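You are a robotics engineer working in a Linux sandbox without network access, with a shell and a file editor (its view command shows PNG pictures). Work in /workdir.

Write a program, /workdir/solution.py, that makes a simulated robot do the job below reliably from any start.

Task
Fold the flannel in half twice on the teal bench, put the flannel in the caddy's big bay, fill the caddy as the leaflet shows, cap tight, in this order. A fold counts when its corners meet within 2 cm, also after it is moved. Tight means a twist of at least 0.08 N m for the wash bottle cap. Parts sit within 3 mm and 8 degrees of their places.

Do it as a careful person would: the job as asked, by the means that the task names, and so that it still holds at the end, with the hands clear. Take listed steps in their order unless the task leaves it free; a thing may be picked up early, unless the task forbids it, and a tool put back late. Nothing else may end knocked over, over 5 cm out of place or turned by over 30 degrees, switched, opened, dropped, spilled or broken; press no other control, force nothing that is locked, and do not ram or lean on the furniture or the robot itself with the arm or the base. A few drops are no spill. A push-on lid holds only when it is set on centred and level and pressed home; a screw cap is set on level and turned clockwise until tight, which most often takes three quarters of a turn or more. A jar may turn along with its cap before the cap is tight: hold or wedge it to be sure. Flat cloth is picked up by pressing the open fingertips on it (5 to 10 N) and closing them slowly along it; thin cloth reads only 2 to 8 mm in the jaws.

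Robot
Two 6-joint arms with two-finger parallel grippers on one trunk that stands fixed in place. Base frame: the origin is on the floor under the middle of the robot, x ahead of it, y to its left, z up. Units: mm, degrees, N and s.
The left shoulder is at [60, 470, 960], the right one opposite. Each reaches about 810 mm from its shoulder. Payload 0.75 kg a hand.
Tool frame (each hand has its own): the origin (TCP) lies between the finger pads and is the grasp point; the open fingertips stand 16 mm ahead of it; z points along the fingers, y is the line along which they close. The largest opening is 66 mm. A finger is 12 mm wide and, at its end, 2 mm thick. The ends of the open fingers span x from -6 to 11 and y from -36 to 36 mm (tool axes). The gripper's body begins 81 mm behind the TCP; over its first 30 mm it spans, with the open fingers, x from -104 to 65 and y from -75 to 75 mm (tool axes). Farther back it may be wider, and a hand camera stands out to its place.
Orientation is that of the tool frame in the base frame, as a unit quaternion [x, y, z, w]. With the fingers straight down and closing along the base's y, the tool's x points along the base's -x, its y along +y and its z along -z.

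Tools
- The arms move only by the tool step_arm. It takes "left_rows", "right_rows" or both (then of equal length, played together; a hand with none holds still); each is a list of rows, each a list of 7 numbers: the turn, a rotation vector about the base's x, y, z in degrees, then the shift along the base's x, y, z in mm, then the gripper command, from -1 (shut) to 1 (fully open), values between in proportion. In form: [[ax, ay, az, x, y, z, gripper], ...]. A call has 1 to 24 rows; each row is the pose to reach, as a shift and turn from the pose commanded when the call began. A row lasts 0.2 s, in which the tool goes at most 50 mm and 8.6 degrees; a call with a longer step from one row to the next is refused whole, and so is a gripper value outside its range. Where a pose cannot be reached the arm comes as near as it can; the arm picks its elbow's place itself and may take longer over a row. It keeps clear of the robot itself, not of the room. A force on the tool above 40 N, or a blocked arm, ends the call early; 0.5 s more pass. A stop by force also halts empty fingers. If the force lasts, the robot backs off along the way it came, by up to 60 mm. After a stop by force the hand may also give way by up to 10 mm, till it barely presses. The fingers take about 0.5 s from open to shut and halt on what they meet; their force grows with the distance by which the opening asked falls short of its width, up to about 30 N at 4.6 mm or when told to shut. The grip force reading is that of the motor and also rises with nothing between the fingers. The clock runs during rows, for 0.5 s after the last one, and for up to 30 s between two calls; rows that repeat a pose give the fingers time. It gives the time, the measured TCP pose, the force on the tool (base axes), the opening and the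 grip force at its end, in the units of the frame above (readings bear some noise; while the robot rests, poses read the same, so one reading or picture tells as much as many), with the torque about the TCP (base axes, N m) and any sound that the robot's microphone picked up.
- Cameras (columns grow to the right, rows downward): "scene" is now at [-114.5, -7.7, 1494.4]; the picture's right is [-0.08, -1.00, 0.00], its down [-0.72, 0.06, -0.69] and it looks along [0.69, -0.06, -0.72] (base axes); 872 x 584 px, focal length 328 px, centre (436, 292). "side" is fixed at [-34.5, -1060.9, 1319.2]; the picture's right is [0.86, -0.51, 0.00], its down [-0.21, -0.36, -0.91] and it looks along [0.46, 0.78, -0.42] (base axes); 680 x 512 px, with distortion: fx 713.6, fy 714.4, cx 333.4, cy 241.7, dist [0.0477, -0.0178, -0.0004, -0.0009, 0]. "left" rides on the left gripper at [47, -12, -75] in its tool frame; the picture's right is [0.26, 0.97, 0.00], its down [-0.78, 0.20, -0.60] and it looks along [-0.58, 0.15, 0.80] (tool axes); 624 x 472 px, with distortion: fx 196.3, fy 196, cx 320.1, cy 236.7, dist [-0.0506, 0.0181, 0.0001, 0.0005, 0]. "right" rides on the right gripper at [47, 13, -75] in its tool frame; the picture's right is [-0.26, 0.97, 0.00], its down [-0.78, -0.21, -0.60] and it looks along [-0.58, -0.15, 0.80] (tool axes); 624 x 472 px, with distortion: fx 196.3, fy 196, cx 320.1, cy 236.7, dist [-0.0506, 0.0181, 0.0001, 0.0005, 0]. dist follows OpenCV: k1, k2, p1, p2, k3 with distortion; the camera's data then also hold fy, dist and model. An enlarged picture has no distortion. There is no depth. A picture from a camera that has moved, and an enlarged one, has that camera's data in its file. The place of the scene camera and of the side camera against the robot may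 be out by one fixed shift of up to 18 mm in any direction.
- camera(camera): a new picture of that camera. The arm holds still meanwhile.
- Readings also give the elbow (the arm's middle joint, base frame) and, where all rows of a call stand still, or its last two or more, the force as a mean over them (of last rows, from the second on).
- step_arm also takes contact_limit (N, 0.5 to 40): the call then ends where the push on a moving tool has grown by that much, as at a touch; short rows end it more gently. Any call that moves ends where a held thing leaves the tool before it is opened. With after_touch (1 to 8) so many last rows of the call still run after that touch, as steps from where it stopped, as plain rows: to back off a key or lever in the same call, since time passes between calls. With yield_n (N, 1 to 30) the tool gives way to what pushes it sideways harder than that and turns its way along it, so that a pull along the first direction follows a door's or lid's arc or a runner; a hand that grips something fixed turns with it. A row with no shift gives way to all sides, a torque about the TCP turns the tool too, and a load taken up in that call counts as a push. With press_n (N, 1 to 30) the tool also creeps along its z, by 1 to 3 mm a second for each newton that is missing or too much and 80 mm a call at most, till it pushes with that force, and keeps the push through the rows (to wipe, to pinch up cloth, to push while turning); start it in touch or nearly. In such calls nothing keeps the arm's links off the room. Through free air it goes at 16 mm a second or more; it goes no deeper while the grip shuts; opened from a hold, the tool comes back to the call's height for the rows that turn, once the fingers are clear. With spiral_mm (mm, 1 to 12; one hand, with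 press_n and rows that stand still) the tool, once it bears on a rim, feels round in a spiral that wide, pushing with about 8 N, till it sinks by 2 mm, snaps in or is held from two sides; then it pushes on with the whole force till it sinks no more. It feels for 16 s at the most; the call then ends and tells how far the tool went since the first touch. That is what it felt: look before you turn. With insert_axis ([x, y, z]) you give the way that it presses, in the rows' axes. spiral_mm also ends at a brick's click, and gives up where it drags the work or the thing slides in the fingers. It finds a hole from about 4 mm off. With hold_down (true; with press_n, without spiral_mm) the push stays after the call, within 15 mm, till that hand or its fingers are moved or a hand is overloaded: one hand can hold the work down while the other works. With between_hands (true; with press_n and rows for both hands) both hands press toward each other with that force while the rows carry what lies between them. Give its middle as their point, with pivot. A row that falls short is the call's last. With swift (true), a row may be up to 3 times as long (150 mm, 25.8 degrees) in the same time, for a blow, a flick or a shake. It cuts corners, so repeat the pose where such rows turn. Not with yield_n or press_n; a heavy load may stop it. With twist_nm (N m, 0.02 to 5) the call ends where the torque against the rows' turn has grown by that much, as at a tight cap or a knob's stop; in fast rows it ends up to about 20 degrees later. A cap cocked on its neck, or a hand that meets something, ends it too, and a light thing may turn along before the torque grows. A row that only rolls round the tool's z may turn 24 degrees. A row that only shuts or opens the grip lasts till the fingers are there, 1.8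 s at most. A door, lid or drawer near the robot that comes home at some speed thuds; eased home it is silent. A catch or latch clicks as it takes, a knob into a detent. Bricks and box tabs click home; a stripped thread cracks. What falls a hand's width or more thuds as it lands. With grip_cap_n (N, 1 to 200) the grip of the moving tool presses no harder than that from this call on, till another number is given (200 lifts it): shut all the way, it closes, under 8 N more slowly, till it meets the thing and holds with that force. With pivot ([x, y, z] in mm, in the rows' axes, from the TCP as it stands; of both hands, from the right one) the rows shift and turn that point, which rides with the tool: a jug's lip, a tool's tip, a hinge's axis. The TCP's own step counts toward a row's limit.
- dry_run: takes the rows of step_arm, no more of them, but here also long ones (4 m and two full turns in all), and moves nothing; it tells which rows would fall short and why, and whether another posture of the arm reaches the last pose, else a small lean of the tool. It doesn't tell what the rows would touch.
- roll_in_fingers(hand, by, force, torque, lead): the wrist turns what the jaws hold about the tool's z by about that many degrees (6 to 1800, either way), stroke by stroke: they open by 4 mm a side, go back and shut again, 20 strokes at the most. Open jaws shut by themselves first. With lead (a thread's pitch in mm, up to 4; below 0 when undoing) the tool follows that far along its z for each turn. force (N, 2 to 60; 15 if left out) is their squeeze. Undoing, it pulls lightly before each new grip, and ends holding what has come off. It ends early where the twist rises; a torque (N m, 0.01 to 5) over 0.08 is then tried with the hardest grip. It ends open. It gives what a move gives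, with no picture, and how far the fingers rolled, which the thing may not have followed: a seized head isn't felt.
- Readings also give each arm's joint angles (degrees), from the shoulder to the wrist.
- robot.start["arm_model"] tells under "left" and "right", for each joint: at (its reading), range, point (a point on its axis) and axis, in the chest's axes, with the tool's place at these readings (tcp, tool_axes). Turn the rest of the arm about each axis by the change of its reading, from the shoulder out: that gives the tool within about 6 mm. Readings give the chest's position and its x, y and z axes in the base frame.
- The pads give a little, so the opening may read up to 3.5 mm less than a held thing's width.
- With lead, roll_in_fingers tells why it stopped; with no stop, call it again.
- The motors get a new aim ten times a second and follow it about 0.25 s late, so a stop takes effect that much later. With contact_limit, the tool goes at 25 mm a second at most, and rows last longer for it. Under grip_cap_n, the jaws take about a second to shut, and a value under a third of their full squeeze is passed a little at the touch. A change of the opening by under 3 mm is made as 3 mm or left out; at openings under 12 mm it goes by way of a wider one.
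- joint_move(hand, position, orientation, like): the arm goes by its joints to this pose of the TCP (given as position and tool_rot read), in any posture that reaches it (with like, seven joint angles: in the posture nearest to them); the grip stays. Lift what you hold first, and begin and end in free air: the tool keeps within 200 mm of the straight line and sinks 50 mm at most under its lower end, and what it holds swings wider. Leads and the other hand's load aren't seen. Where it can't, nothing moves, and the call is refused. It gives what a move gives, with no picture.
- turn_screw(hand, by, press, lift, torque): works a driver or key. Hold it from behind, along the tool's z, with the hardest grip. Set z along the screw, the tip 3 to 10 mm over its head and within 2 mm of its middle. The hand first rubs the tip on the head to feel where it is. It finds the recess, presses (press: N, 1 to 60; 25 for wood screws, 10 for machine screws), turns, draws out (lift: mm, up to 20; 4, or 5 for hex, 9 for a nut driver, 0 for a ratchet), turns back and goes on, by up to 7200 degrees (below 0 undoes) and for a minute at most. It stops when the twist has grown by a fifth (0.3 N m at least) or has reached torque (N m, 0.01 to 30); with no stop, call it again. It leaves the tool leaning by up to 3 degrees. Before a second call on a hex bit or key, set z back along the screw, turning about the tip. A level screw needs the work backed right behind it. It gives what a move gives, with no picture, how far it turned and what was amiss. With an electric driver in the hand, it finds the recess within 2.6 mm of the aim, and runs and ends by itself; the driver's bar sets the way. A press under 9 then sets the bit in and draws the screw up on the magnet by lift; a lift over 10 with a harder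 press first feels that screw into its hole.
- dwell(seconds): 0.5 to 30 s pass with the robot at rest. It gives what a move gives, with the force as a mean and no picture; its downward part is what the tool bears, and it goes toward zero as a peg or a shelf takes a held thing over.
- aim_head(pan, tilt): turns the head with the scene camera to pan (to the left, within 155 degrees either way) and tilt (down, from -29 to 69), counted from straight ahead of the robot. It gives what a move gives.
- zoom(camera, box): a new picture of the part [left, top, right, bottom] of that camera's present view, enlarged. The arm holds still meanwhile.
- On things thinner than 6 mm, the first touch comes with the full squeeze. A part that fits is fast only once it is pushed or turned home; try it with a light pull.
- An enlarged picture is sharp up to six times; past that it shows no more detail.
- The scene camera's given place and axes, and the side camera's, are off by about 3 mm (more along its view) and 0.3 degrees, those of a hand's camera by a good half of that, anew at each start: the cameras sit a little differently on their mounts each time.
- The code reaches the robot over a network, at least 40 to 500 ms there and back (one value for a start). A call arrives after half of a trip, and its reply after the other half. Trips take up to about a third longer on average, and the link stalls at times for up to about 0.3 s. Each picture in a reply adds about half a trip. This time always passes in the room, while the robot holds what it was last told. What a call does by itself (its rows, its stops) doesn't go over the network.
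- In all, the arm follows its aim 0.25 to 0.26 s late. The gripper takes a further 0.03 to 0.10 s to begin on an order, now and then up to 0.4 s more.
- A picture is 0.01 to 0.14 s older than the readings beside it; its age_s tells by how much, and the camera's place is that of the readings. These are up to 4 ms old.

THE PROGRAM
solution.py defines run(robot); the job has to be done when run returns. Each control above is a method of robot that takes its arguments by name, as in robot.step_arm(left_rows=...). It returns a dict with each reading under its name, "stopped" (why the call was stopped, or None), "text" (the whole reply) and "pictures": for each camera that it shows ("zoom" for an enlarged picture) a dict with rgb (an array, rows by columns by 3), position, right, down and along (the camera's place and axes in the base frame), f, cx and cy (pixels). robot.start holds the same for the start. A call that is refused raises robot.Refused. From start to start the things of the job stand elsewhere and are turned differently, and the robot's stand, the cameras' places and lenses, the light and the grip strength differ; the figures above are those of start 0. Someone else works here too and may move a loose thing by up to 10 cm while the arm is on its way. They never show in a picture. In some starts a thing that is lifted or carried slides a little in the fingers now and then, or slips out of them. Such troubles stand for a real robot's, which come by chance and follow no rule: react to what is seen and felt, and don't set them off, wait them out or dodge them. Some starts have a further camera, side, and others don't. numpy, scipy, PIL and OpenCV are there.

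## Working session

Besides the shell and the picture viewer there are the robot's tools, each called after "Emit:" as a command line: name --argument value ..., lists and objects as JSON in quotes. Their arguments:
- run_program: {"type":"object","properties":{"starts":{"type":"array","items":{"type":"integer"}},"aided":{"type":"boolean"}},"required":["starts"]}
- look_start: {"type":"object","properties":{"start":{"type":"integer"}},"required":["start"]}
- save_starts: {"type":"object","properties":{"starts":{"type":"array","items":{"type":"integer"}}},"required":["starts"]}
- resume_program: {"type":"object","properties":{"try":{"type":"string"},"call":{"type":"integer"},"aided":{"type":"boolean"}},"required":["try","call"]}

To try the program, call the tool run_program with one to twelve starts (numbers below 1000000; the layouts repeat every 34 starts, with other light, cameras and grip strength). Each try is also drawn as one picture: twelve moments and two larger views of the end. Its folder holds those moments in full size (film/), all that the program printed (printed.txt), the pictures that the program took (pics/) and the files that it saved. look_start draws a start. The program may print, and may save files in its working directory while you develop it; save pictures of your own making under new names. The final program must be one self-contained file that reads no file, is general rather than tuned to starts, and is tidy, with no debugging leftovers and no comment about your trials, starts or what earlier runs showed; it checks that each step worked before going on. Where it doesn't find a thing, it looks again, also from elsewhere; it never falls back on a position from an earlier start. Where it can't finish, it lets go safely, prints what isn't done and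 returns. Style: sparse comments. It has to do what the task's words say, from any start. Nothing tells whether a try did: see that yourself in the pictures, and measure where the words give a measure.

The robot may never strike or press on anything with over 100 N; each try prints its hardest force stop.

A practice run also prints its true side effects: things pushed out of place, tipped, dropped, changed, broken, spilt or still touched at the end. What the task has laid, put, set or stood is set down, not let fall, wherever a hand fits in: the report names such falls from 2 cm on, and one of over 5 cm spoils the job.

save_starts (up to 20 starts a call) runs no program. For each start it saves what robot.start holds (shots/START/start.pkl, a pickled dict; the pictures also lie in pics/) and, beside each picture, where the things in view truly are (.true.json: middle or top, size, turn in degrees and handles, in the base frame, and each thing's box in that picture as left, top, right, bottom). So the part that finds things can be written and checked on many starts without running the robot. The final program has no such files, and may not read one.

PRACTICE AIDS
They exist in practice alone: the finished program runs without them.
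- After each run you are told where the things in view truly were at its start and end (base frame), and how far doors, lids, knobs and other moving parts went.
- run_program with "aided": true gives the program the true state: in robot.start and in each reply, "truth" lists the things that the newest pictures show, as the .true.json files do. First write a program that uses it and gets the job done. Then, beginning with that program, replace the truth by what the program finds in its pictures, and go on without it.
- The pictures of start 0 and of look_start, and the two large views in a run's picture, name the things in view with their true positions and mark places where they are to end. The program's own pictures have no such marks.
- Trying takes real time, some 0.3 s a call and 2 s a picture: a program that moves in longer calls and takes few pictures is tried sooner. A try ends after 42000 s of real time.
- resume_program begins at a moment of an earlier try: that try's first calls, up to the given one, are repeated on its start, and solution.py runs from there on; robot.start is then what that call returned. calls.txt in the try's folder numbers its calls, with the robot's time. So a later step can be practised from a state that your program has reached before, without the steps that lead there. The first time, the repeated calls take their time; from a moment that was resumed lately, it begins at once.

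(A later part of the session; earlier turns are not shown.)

Emit:
resume_program --try "137_start24" --call 130 --aided true

```text
start 24: the program ran to its end; ended at 272 s after 17 calls; force stops 0; side effects: none; picture: runs/138_start24/film.png
truly, at the start (base frame, mm): flannel middle [406.0, 283.0, 741.0], its own corners [[210.0, 385.0, 741.0], [301.0, 98.0, 741.0], [592.0, 184.0, 741.0], [501.0, 472.0, 743.0]], 100% lying open; teal bench top [520.0, 80.0, 740.0], turned -90.0 degrees; caddy's big bay top [451.0, -70.0, 748.0], turned -90.0 degrees; velvet record brush middle [486.0, -302.0, 758.0], turned -178.0 degrees; record wash bottle middle [569.0, -226.0, 780.0], turned 74.0 degrees; record weight middle [655.0, -370.0, 758.0], turned -44.0 degrees; spindle adapter middle [381.0, -317.0, 749.0], turned 168.0 degrees; spindle adapter middle [318.0, -422.0, 749.0], turned -52.0 degrees; stylus brush middle [253.0, -250.0, 760.0], turned -116.0 degrees; wash bottle cap middle [305.0, -262.0, 749.0], turned 152.0 degrees; record care caddy middle [385.0, -70.0, 761.0], turned -90.0 degrees; leaflet middle [716.0, 76.0, 873.0], turned -98.0 degrees; brush stand middle [495.0, -235.0, 749.0], turned 180.0 degrees
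truly, at the end (base frame, mm): flannel middle [393.0, 93.0, 749.0], its own corners [[315.0, 35.0, 741.0], [323.0, 34.0, 743.0], [326.0, 35.0, 741.0], [331.0, 36.0, 741.0]], 22% lying open; teal bench top [520.0, 80.0, 740.0], turned -90.0 degrees; caddy's big bay top [451.0, -70.0, 748.0], turned -90.0 degrees; velvet record brush middle [486.0, -302.0, 758.0], turned -178.0 degrees; record wash bottle middle [569.0, -226.0, 780.0], turned 74.0 degrees; record weight middle [655.0, -370.0, 758.0], turned -44.0 degrees; spindle adapter middle [381.0, -317.0, 749.0], turned 168.0 degrees; spindle adapter middle [318.0, -422.0, 749.0], turned -52.0 degrees; stylus brush middle [253.0, -250.0, 760.0], turned -116.0 degrees; wash bottle cap middle [305.0, -262.0, 749.0], turned 152.0 degrees; brush stand middle [495.0, -235.0, 749.0], turned 180.0 degrees
back 298 front 118
 push134 h-1 B(-23,-18,0) C(-27,-13,1) D(-27,-10,2) top30 max30 w 65.7 0.0
 push126 h-2 B(-5,-17,0) C(-7,-11,1) D(-7,-8,2) top30 max18 w 65.7 0.0
 push118 h-2 B(1,-16,0) C(-1,-10,1) D(-1,-7,2) top34 max16 w 66.0 0.0
 push110 h-2 B(1,-16,0) C(0,-10,0) D(-1,-7,2) top37 max16 w 66.0 0.0
shoved B(1,-16,0) C(0,-11,0) D(-1,-8,2) top35 max16 w 65.7 0.0
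```

```bash
cd /workdir && ls src exp dev && cat src/q_fold.py
```

```text
dev:
ba.pkl
ba.py
cad.py
calls.py
cc.py
corners.py
cw.py
dips.py
dry.py
ed.py
em.py
em2.py
fits.py
fl0.py
fl1.py
fl2.py
fl3.py
fs.py
geo0.py
harness.py
hem.py
hh.py
kin0.py
kv.py
kv2.py
lay.py
leaf.py
lib.py
nose.py
nt.sh
ov.py
p0.py
p1.py
p2.py
p3.py
p4.py
p5.py
p6.py
p7.py
p8.py
p9.py
pinpath.py
q2.py
q3.py
q4.py
q5.py
red.py
red2.py
red3.py
red4.py
rest.py
st.py
stiff.py
sum.py
t1.py
t2.py
t3.py
t4.py
t5.py
t53.py
t6.py
t_hide.py
tips.py
top.py
x.py
zc.py

exp:
all.py
c1.py
c10.py
c2.py
c3.py
c4.py
c5.py
c6.py
c7.py
c8.py
c9.py
cal.py
common.py
e1.py
e2.py
e3.py
f1.py
f2.py
f3.py
f4.py
f5.py
f6.py
f7.py
f8.py
f9.py
g1.py
g2.py
h1.py
k1.py
k2_base.py
k3_base.py
k_base.py
m1.py
m2.py
m3.py
m4.py
m5.py
m6.py
m6_base.py
m7.py
m7_base.py
n1.py
n2.py
n2_base.py
n3.py
n4.py
n4_base.py
n5.py
n6.py
n7.py
n7_base.py
n_base.py
p1.py
p2.py
p3.py
parts.py
q1.py
q2.py
q3.py
q4.py
q5.py
q6.py
q7.py
r1.py
r2.py
r3.py
r4.py
r5.py
r6.py
s1.py
st.py
t1.py
t2.py
t3.py
v1.py
v2.py
v3.py
v4.py
w1.py
w2.py
w3.py
x1.py
x2.py
x3.py
x4.py
y1.py
y2.py
y3.py
y4.py

src:
a_geom.py
b_arm.py
c_fit.py
d_shapes.py
e_room.py
f_flannel.py
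m_bench.py
p_parts.py
q_fold.py
y_job.py
z_main.py
# ---------------------------------------------------------------- folding

# For so many layers: the jaws' opening when they are set on the cloth, their push, and down to what opening they push.
PINCHES = {1: (38, 6, 0), 2: (50, 18, 21)}
INSETS = {1: (26, 26), 2: (13, 12)}


def tip_pose(arm, p, yaw=0.0, width=0.0, lean=10.0, dip=0.0):
    """The hand turned to the other one, jaws along yaw, its nearer fingertip at p (z from the bench).
    It leans further, and then tips forward, as far as its reach demands."""
    side = np.sign(arm.shoulder[1])
    for total in np.arange(lean, 85):
        over = min(total, max(lean, 35))
        R = rot(np.cross(toward(yaw), UP) * (dip + total - over) * DEG) @ hand_pose(p, yaw - 90 * side, over)[:3, :3]
        T = pose(p + UP * (BENCH + 6 * np.sin(over * DEG)), R) @ pose((-4, side * width / 2, -TIP))
        if arm.stretch(T) < -8:
            break
    return T


def level_pose(arm, p, facing, lean=0.0):
    """The middle between the fingertips at p (z from the bench), leaning toward facing, and more if the reach demands."""
    for lean in np.arange(lean, 60, 0.5):
        T = hand_pose(p + UP * (BENCH + 6 * np.sin(lean * DEG)), facing, lean) @ pose((-4, 0, -TIP))
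        if arm.stretch(T) < -10:
            break
    return T


def above(p, height):
    return np.asarray(p) * (1, 1, 0) + height * UP


class Folding(Parts):
    """Folds the flannel with both hands beside the caddy, and brings it into the bay."""

    def flannel(self):
        """With the hands out of the way: the outline of the flannel on the bench."""
        self.park_both()
        low, high = self.caddy[:3, 3] + vec(-240, 60, 0), self.caddy[:3, 3] + vec(260, 700, 0)
        view = self.scene(box_corners(low, high))
        view.hide(apply(self.caddy, box_corners((-165, -103, 0), (165, 103, RIM))), 2)
        view.hide(apply(self.leaflet, PAGE * (1, 1, 0.94) + 18 * UP), 0)
        points = flannel_points(view, low, high, 2)
        if len(points) < 8000:
            raise Trouble("the flannel was not found")
        outline = Outline(points if len(points) > 70000 else flannel_points(view, low, high, 5))
        note('outline', outline.corners[:, :2].round().tolist(), 2 * outline.half[:2], outline.yaw); cloth_note(self, view, 'flannel', seen=outline.corners)  #dev
        return outline

    # Hands on the cloth

    def poses(self, points, yaw=0.0, share=38.0, **shape):
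        """Poses for the hands at these points. Close together they lean apart, the right one by share at least."""
        poses = {arm: tip_pose(arm, p, yaw, **shape) for arm, p in points.items()}
        if len(points) == 2 and norm(points[self.left] - points[self.right]) < 200:
            poses[self.right] = tip_pose(self.right, points[self.right], yaw, lean=share, **shape)
            lean = np.degrees(np.arcsin(poses[self.right][:3, 2] @ toward(yaw + 90)))
            poses[self.left] = tip_pose(self.left, points[self.left], yaw, lean=max(64 - lean, 20), **shape)
        return poses

    def move(self, stops, speed, yaw=0.0, trim=False, arms=None, **shape):
        poses = [self.poses(points, yaw, **shape) for points in stops]
        go({arm: [P[arm] for P in poses] for arm in arms or stops[0]}, speed=speed, width=shape.get("width"), trim=trim)

    def hover(self, points, yaw=0.0, **shape):
        for arm, T in self.poses(points, yaw, **shape).items():
            self.travel(T, arm=arm, width=shape.get("width", 0))

    def press(self, arms, drop, force, tries=5):
        """Lowers the hands by drop and presses down with about this force, until they are raised again."""
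        free = {arm: np.clip(arm.value("wrist_force")[2], 1.5, 6) for arm in arms}
        more = dict.fromkeys(arms, force)
        for lower in [drop] + [0] * (tries - 1):
            for arm in more:
                arm.push += more[arm]
            if lower:
                go({arm: [shifted(arm.aim, -UP * lower)] for arm in more}, speed=30)
            else:
                play({arm: ([arm.holding(arm.goal)], arm.grip) for arm in more})
            short = {arm: force + free[arm] - arm.value("wrist_force")[2] for arm in more}
            note('  press', [(a.side, '%.1f push %.1f f %.1f' % (tip_height(a), a.push, force - short[a]), a.value('wrist_force')[:2]) for a in more])  #dev
            more = {arm: max(min(short[arm], force), (580 / norm((arm.aim[:3, 3] - arm.shoulder)[:2])) ** 2)
                    for arm in more if short[arm] > force / 5}
            if not more:
                break

    def tow(self, arm, spot, shift):
        """Pulls the flannel along by a spot near its leading edge, under the shut fingertips."""
        T = hand_pose(above(spot, BENCH + 2), heading(shift), 20) @ pose((-4, 0, -TIP))
        self.travel(shifted(T, 40 * UP), arm=arm, width=0)
        arm.go(shifted(T, 10 * UP), speed=80)
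        self.press([arm], 10, 8)
        arm.go(shifted(arm.aim, shift), speed=40)
        note('  towed', shift, arm.value('wrist_force'), tip_height(arm))  #dev
        arm.go(shifted(arm.aim, 50 * UP), speed=80)

    def slide(self, outline, end, spots):
        """Drags the flannel to this pose under the shut fingertips, set on these spots of it, without swinging it out."""
        def least(T):
            return apply(T, SQUARE * outline.half).min(0) * vec(1, 1, 0)

        def at(T, height):
            return {arm: above(apply(T, spot), height) for arm, spot in spots.items()}

        change = gap(end, outline.T)
        bound = np.minimum(least(outline.T), least(end))
        path = [nudged(outline.T, change * s) for s in np.linspace(0, 1, int(norm(change * vec(1, 1, 0, 0, 0, 190)) / 25) + 2)]
        path = [shifted(T, np.maximum(bound - least(T), 0)) for T in path]
        self.hover(at(path[0], 40))
        self.move([at(path[0], 12)], 80)
        self.press(spots, 11, 5)
        self.move([at(T, 1) for T in path[1:]], 70)
        note('  slid', [(a.side, a.value('wrist_force')) for a in spots])  #dev
        self.move([at(path[-1], 50)], 80)

    def gather(self, arms, force, width=0):
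        """Shuts the pressing fingers slowly. From this width on they only brush the cloth."""
        for _ in range(4):
            try:
                set_widths(arms, width, int((arms[0].width - width) / 8) + 1)
                break
            except Stopped:
                if max(arm.width for arm in arms) < width + 5:
                    break
                for arm in arms:
                    arm.grip = arm.grip_for(arm.width)
                self.press(arms, 0, force)
        if width:
            cloth_note(self, self.scene(widened(self.left.aim[None, :3, 3], 160)), 'gathered')  #dev
            for arm in arms:
                arm.push = 0.0
            go({arm: [shifted(arm.T, UP)] for arm in arms}, speed=30)
            note('  raised', [round(tip_height(a), 1) for a in arms], [round(a.value('wrist_force')[2]) for a in arms])  #dev
        for _ in range(2):
            with suppress(Stopped):
                return set_widths(arms, 0, int(arms[0].width / 8) + 1)

    # The folds

    def pinch_middle(self, outline, layers):
        """Pinches up a ridge across the flannel's middle, with all its layers. Returns the two points that are held,
        or None if the flannel is no longer where the outline has it."""
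        yaw, ahead, missing = outline.yaw, toward(outline.yaw), self.hands
        local = apply(inv(outline.T), outline.points)
        across = local[np.abs(local[:, 0]) < 22, 1]
        points = dict(zip(self.hands, apply(outline.T, [(0, y, 1.5 * layers) for y in (across.max() - INSETS[layers][0], across.min() + INSETS[layers][1])])))

        width, force, ridge = PINCHES[layers]

        def at(height):
            return {arm: above(p - ahead * width / 2, height) for arm, p in points.items()}

        def holds(arm):
            view = arm.look(widened(points[arm][None], 60))
            lines = [line_near(view, points[arm] + way * 42 * ahead, ahead, 12) for way in (-1, 1)]
            keep_view(view, what='ridge', seen=[p for p in lines if p is not None]); note('  ridge', arm.side, arm.width, [p if p is None else round(float((p - points[arm]) @ ahead), 1) for p in lines])  #dev
            return 1.1 < arm.width < 12

        self.hover(at(35), yaw, width=width)
        for attempt in range(4):
            self.move([at(20)], 50, yaw, True, missing, width=width)
            for arm in missing:
                view = arm.look(widened(points[arm][None], 40))
                seen = line_near(view, points[arm], ahead, 18)
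                note('  line', arm.side, seen if seen is None else (seen - points[arm]) @ ahead); keep_view(view, what='line', seen=seen)  #dev
                if seen is None and not attempt:
                    return None
                points[arm] = points[arm] if seen is None else seen
            self.move([at(10)], 40, yaw, True, missing, width=width)
            self.press(missing, 9, force + attempt)
            note('  tips', [(a.side, apply(a.T, (4, 0, TIP)) - points[a]) for a in missing])  #dev
            self.gather(missing, force, ridge)
            cloth_note(self, self.scene(widened(outline.corners, 40)), 'pinched')  #dev
            missing = [arm for arm in missing if not holds(arm)]
            if not missing:
                return points
            set_widths(missing, width, 2)
        raise Trouble("the flannel could not be pinched up")

    def fold(self, outline, layers):
        """Lifts the flannel by its middle line till both halves hang, and lays it down away from the robot."""
        points = self.pinch_middle(outline, layers)
        if not points:
            return
        apart = norm(points[self.left] - points[self.right])
        x, y = self.place[0], self.place[1] + 32
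        x = min(x + 80, self.right.shoulder[0] + np.sqrt(700 ** 2 - (y - self.right.shoulder[1]) ** 2))

        def at(back, height):
            return {self.left: vec(x - back, y + apart, height), self.right: vec(x - back, y, height)}

        self.move([{arm: above(p, height) for arm, p in points.items()} for height in (60, 160)], 80, outline.yaw)
        cloth_note(self, self.scene(widened(outline.corners, 40)), 'lifted')  #dev
        self.move([at(168, 155)], 80)
        checkpoint(self, 'hung%d' % layers)  #dev
        self.move([at(153, 138), at(103, 108), at(55, 64), at(14, 18), at(0, 3 + 3 * layers)], 80)
        set_widths(self.hands, 20, 2)
        self.move([at(-10, 35), at(0, 70)], 60, width=20)
        checkpoint(self, 'fold%d' % layers)  #dev

    @property
    def place(self):
        """Where the middle of the flannel's right edge is to lie for a fold: beside the caddy, as near as the bench allows."""
        return vec(max(self.caddy[0, 3] - 55, 380), self.caddy[1, 3] + 125, 0)

    def right_reach(self, p):
        return norm((p - self.right.shoulder)[:2])

    def next_move(self, outline, layers):
        """Folds the flannel if it lies right for that, or else draws it there. Halved, it has to lie lengthwise."""
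        half, crosswise = HALF / layers, layers > 1 and outline.half[0] < outline.half[1]
        end = flat_pose(self.place[0], self.place[1] + half, -92 * crosswise)
        back = np.clip(305 - min(end[0, 3], outline.T[0, 3] + 99 * crosswise), -110, 0)
        spots = [(back, 120, 0), (back, -125, 0)] if layers == 1 else [(115, 20, 0), (back, -55, 0)]
        spots = dict(zip(self.hands, apply(flat_pose(0, 0, 90 * crosswise, 0), spots)))
        room = outline.corners[1:3, 1].min() - self.place[1] + 5
        pinch = apply(outline.T, (0, -half, 0))
        if self.right_reach(apply(outline.T, spots[self.right])) > 705 and room > 15:
            self.tow(self.left, apply(outline.T, (np.clip(6 * outline.yaw, -50, 90), 22 - outline.half[1], 0)), toward(-90) * room)
        elif crosswise or abs(outline.yaw) > 10 or pinch[0] < 345 or self.right_reach(pinch) > max(self.right_reach(self.place) + 12, 640):
            self.slide(outline, end, spots)
        else:
            checkpoint(self, 'placed%d' % layers)  #dev
            self.fold(outline, layers)

    def fold_twice(self):
        """Looks at the flannel before each move, and goes by the size that it has."""
        for _ in range(14):
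            outline = self.flannel()
            try:
                if outline.measures(HALF, HALF, 28):
                    return
                if outline.measures(2 * HALF, 2 * HALF + 8, 30):
                    outline.complete()
                    self.next_move(outline, 1)
                elif outline.measures(HALF, 2 * HALF, 32):
                    self.next_move(outline, 2)
                else:
                    raise Trouble("the flannel does not lie flat and square")
            except Stopped:
                self.let_be()
        raise Trouble("the flannel could not be folded")

    # Into the bay

    @property
    def bay(self):
        return self.caddy @ pose(above(BAY, 0))

    def packet(self):
        """With the hands out of the way: the outline of the folded flannel, in the bay or beside it,
        and by how many quarter turns its loose corners, where the red hems meet, come to lie at the far left."""
        self.park_both()
        low, high = self.bay[:3, 3] + vec(-300, -115, 0), self.bay[:3, 3] + vec(135, 450, 0)
        view = self.scene(box_corners(low, high))
        points = flannel_points(view, low, high, 12, 0.65)
        if len(points) < 8000:
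            raise Trouble("the flannel was not found")
        outline, red = Outline(points), view.pick(redness(view), view.project(points + 12 * UP))
        view.hide(np.r_[points[::40], points[::40] + 30 * UP], 8)
        self.follow_caddy(view)
        hems = apply(inv(outline.T), points[red >= np.percentile(red, 95)]).mean(0)
        note('packet', apply(inv(self.bay), outline.corners)[:, :2].round().tolist(), 2 * outline.half[:2], outline.yaw, heading(hems)); cloth_note(self, view, 'packet', seen=outline.corners)  #dev
        return outline, round(wrap(45 - heading(hems)) / 90)

    def draw_in(self, start, end, lean=0.0):
        """Drags the packet within the bay under the right fingertips, which press on it at start."""
        arm, shares = self.right, np.linspace(0, 1, int(norm(end - start) / 30) + 2)[1:]
        arm.go(*(level_pose(arm, above(start + (end - start) * s, 11), 78, lean * (1 - s)) for s in shares), speed=50)
        arm.go(shifted(arm.aim, 45 * UP), speed=60)

    def shift_in_bay(self, spot, shift):
        """Drags the packet by a spot of it; both in the bay's frame."""
        arm, (start, end) = self.right, apply(self.bay, [spot, spot + shift])
        self.travel(level_pose(arm, above(start, 60), 78), width=30)
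        arm.go(level_pose(arm, above(start, 25), 78), speed=80, trim=True)
        self.press([arm], 14, 6)
        self.draw_in(start, end)

    def pat(self, outline, floor):
        """Pats down the loose corners, which curl up."""
        corner = outline.corners[3] - 14 * toward(outline.yaw + 90)
        arm = min(self.hands, key=lambda arm: norm(corner - arm.shoulder))
        for back in range(12, 40, 2):
            spot = corner - back * toward(outline.yaw)
            high, near, low = (level_pose(arm, above(spot, floor + height), arm.bearing(spot), 15) for height in (48, 28, 2))
            if tilt_of(low) > 134:
                break
        note('  pat', arm.side, back, 180 - tilt_of(low))  #dev
        self.travel(high, arm=arm, width=0)
        arm.go(near, speed=60, trim=True)
        self.press([arm], 26, 4, 2)
        cloth_note(self, self.scene(widened(outline.corners, 60)), 'patted')  #dev
        arm.go(high, speed=60)

    def knock_up(self, outline):
        """Knocks the packet's loose edges into line against the bay's left wall."""
        middle, edge = apply(inv(self.bay), outline.T[:3, 3])[0], apply(inv(self.bay), outline.corners[3])[1]
        self.shift_in_bay(vec(middle + 22, edge - 75, 0), vec(-5 - middle, 108 - edge, 0))
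        self.pat(self.packet()[0], BAY[2])

    def beside_bay(self):
        """Where the packet waits to cross the wall: nearer to the robot if the reach demands it."""
        for x in range(-4, -45, -4):
            if max(norm((apply(self.bay, (x + dx, y, 0)) - arm.shoulder)[:2])
                   for arm, dx, y in ((self.left, 40, 130), (self.right, 0, 155))) < 715:
                break
        return self.bay @ pose((x, 221, 0))

    def cross_wall(self, outline):
        """The left hand presses the corners together and pushes, while the right one lifts the crease over the wall.
        Then the right one strokes back the top layer, which has run ahead, presses on all layers and draws them in."""
        left, right = self.hands
        ahead, inward = toward(outline.yaw), toward(outline.yaw + 90)
        pin, crease = outline.corners[3] - 36 * ahead - 26 * inward, outline.corners[1:3].mean(0) + 12 * inward
        way = self.bay[:3, 1] * (131 - apply(inv(self.bay), pin)[1])
        pin = pin - ahead * np.clip(1.4 * (norm((pin + way - left.shoulder)[:2]) - 718), 0, 40)
        facings = {left: left.bearing(pin + way) - 10, right: right.bearing(crease) + 10}

        def at(arm, p, height):
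            return level_pose(arm, above(p, height), facings[arm], 38 if arm is left else 30)

        self.travel(at(left, pin, 50), arm=left, width=30)
        self.travel(at(right, crease, 50), arm=right, width=42)
        go({left: [at(left, pin, 16)], right: [at(right, crease, 15)]}, speed=60, trim=True)
        self.press(self.hands, 13, 6, 3)
        self.gather([right], 6)
        right.go(at(right, crease + 8 * inward, 30), at(right, crease + 20 * inward, 52), speed=50)
        note('  crease', right.width)  #dev
        if right.width < 1.2:
            return
        go({left: [at(left, pin + way * s, 3) for s in (0.55, 1)],
            right: [at(right, crease + way * s + slack * inward, height) for s, slack, height in ((0.55, 20, 52), (1, 12, 30))]}, speed=50)
        right.set_width(42, 3)
        start = apply(self.bay, (apply(inv(self.bay), crease)[0] + 12, 79, 0))
        landing = [level_pose(right, above(start - back * self.bay[:3, 1], height), 78, 37) for back, height in ((27, 45), (27, 34), (0, 14))]
        right.go(shifted(right.aim, 22 * UP), speed=60)
        go({left: [at(left, pin + way + 17 * inward, 3)], right: landing[:1]}, speed=50)
        checkpoint(self, 'draped')  #dev
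        right.go(landing[1], speed=50, trim=True)
        right.go(landing[2], speed=30)
        self.press([right], 3, 6, 3)
        cloth_note(self, self.scene(widened(outline.corners, 90)), 'pressed')  #dev
        left.go(shifted(left.aim, 50 * UP), speed=60)
        self.draw_in(start, apply(self.bay, (12, -58, 0)), 37)

    def stow(self):
        """Turns the packet's crease toward the caddy, and brings the packet over the wall into the bay."""
        patted = knocked = False
        for _ in range(14):
            (outline, quarters), beside = self.packet(), self.beside_bay()
            local, miss = apply(inv(self.bay), outline.points), gap(outline.T, beside)
            middle, inside = local.mean(0), (np.abs(local[:, :2]) < (92, 100)).mean(0).min() > 0.995
            if inside and (knocked or quarters):
                checkpoint(self, 'stowed')  #dev
                return
            with suppress(Stopped):
                if inside:
                    checkpoint(self, 'inside')  #dev
                    knocked = True
                    self.knock_up(outline)
                elif np.percentile(local[:, 1], 20) < 45:
                    self.shift_in_bay(np.minimum(middle, (90, 40, 0)), -middle)
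                elif quarters:
                    spot = 62 * toward(30 if quarters > 0 else 100)
                    end = flat_pose(*outline.T[:2, 3], np.copysign(90, quarters))
                    self.slide(outline, end, {self.left: spot, self.right: -spot})
                elif not patted:
                    patted = True
                    self.pat(outline, 0)
                elif np.abs(miss / vec(15, 10, 1, 1, 1, 8 * DEG)).max() > 1:
                    self.slide(outline, beside, {self.left: vec(30, 50, 0), self.right: vec(-45, -45, 0)})
                else:
                    checkpoint(self, 'beside')  #dev
                    self.cross_wall(outline)
            self.let_be()
        raise Trouble("the flannel could not be brought into the bay")

    def let_be(self):
        """Opens the hands that pinch the flannel, close over it, and raises them."""
        for arm in self.hands:
            if arm.width < 20 and arm.aim[2, 3] < BENCH + 130:
                arm.go(shifted(arm.aim, UP * min(BENCH + 42 - arm.aim[2, 3], 0)), speed=50)
                arm.set_width(46, 2)
            self.rise(arm, 80)
```

```bash
cd /workdir && cat exp/k_base.py exp/k3_base.py /tmp/v.py; cat runs/138_start24/printed.txt | tail -40; ls runs/138_start24
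```

```text
def corners_now(job, keep=None):
    view = job.scene(box_corners(job.place + vec(-90, 0, BENCH), job.place + vec(200, 180, BENCH + 60)))
    if keep: keep_view(view, what=keep)
    f = true_thing(job.robot, 'flannel'); job.top = f[0]['top_z'] - BENCH
    return np.array(f[0]['own_corners']) + job.off - UP * BENCH
def say(*a):
    note(*a); print(*a)
def rel(job, what, yaw=0, base=0):
    P = corners_now(job, what); Q = P @ rot(UP * yaw * DEG); f = lambda v: '(%d,%d,%d)' % tuple(np.round(v))
    say(what, *[n + f(Q[k] - Q[base]) for n, k in zip('ABCD', (0, 3, 2, 1)) if k != base], 'top%.0f max%.0f' % (job.top, np.linalg.norm(P[:, None] - P[None], axis=2).max()), 'w', *['%.1f' % a.width for a in job.hands])
def side_view(job, p, r=120):
    try:
        wide = View(job.robot.camera(camera='side')['pictures']['side'])
        keep_view(View(job.robot.zoom(camera='side', box=wide.box_about(widened(p[None], r)))['pictures']['zoom']), what='side')
    except job.robot.Refused: pass
RAISE = 1
def gather(self, arms, force, width=0):
    for _ in range(4):
        try:
            set_widths(arms, width, int((arms[0].width - width) / 8) + 1); break
        except Stopped:
            if max(arm.width for arm in arms) < width + 5: break
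            for arm in arms: arm.grip = arm.grip_for(arm.width)
            self.press(arms, 0, force)
    if width:
        for arm in arms: arm.push = 0.0
        go({arm: [shifted(arm.T, UP * RAISE)] for arm in arms}, speed=30)
    for _ in range(2):
        with suppress(Stopped):
            return set_widths(arms, 0, int(arms[0].width / 8) + 1)
Job.gather = gather
def hang(self):
    outline = self.flannel(); P0 = corners_now(self)
    points = self.pinch_middle(outline, 2)
    d = corners_now(self) - P0; ahead = toward(outline.yaw)
    say('gather', (d @ ahead).round(), ['h%.1f w%.1f' % (tip_height(a), a.width) for a in self.hands])
    self.move([{arm: above(p, height) for arm, p in points.items()} for height in (60, 160)], 80, outline.yaw)
    rel(self, 'lifted', outline.yaw); checkpoint(self, 'hung2')
class Lay:
    def __init__(s, job, x, twist=(0, 0), wider=0):
        s.job, s.x, s.y, s.twist = job, x, job.place[1] + 32, twist
        tips = {a: apply(a.aim, (4, 0, TIP)) for a in job.hands}
        s.apart = norm(tips[job.left] - tips[job.right]) + wider
    def poses(s, out, height, dip, width=0):
        job = s.job; R = tip_pose(job.right, vec(s.x + out, s.y, height), 0, lean=38, dip=dip)
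        lean = np.degrees(np.arcsin(R[1, 2]))
        L = tip_pose(job.left, vec(s.x + out, s.y + s.apart, height), 0, lean=max(64 - lean, 20), dip=dip)
        def twisted(T, by):
            tip, up = apply(T, (4, 0, TIP)), unit(np.cross(T[:3, 1], (0, 1, 0))); up = up * np.sign(up[2])
            return pose(tip, rot(up * by * DEG)) @ pose(-tip) @ T
        return {job.left: twisted(L, s.twist[0]), job.right: twisted(R, s.twist[1])}
    def mv(s, stops, speed=80, width=None):
        poses = [s.poses(*k) for k in stops]
        go({arm: [P[arm] for P in poses] for arm in s.job.hands}, speed=speed, width=width)
    def lay(s, dip, what, end=10, base=1):
        s.mv([(170, 162, dip * .6)])
        s.mv([(165, 143, dip * .7), (110, 118, dip * .8), (55, 70, dip), (16, end + 14, dip), (0, end, dip)]); rel(s.job, what, base=base)
    def lift(s, dip):
        s.mv([(30, 60, dip), (90, 130, dip * .8), (150, 162, dip * .6)])
    def release(s, dip, end=10, base=1):
        s.mv([(-4, end + 12, dip)], 40, width=28)
        s.mv([(-20, 45, dip), (-15, 80, dip * .6)], 60); s.job.park_both(); rel(s.job, 'laid', base=base); checkpoint(s.job, 'fold2')
def look_rel(job, what, yaw=0, base=0):
    job.park_both(); rel(job, what, yaw, base)
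def turn(job, by, y=200, x=0):
    outline = job.packet()[0]
    spot = 62 * toward(30 if by > 0 else 100)
    job.slide(outline, flat_pose(max(job.caddy[0, 3] + x, 390), job.caddy[1, 3] + y, by), {job.left: spot, job.right: -spot})
def shove(job, steps, what, yaw, base, lean=40, height=1.0, width=66, dx=0):
    outline = job.packet()[0]; arm = job.left
    local = apply(inv(job.caddy), outline.points); mid = local[:, 0].mean() + dx
    back, front = local[:, 1].max(), local[:, 1].min(); say('back', round(back), 'front', round(front))
    at = lambda y, h: level_pose(arm, above(apply(job.caddy, (mid, y, 0)), h), -90, lean)
    job.travel(at(back + 16, 40), arm=arm, width=width)
    arm.go(at(back + 16, 10), speed=60, trim=True); job.press([arm], 10 - height, 2, 2)
    for length in steps:
        arm.go(at(103 + length, height), speed=30); rel(job, ' push%d h%.0f' % (length, tip_height(arm)), yaw, base)
    arm.go(at(103 + length + 20, 10), at(103 + length + 25, 50), speed=50)
    look_rel(job, what, yaw, base)
def experiment(self):
    shove(self, (134, 126, 118, 110), 'shoved', 90, 0, dx=-12)
back 298 front 118
 push134 h-1 B(-23,-18,0) C(-27,-13,1) D(-27,-10,2) top30 max30 w 65.7 0.0
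 push126 h-2 B(-5,-17,0) C(-7,-11,1) D(-7,-8,2) top30 max18 w 65.7 0.0
 push118 h-2 B(1,-16,0) C(-1,-10,1) D(-1,-7,2) top34 max16 w 66.0 0.0
 push110 h-2 B(1,-16,0) C(0,-10,0) D(-1,-7,2) top37 max16 w 66.0 0.0
shoved B(1,-16,0) C(0,-11,0) D(-1,-8,2) top35 max16 w 65.7 0.0
calls.txt
film
film.png
log.pkl
notes.txt
pics
printed.txt
solution.py
view_131.pkl
view_137.pkl
view_139.pkl
view_141.pkl
view_143.pkl
view_147.pkl
```

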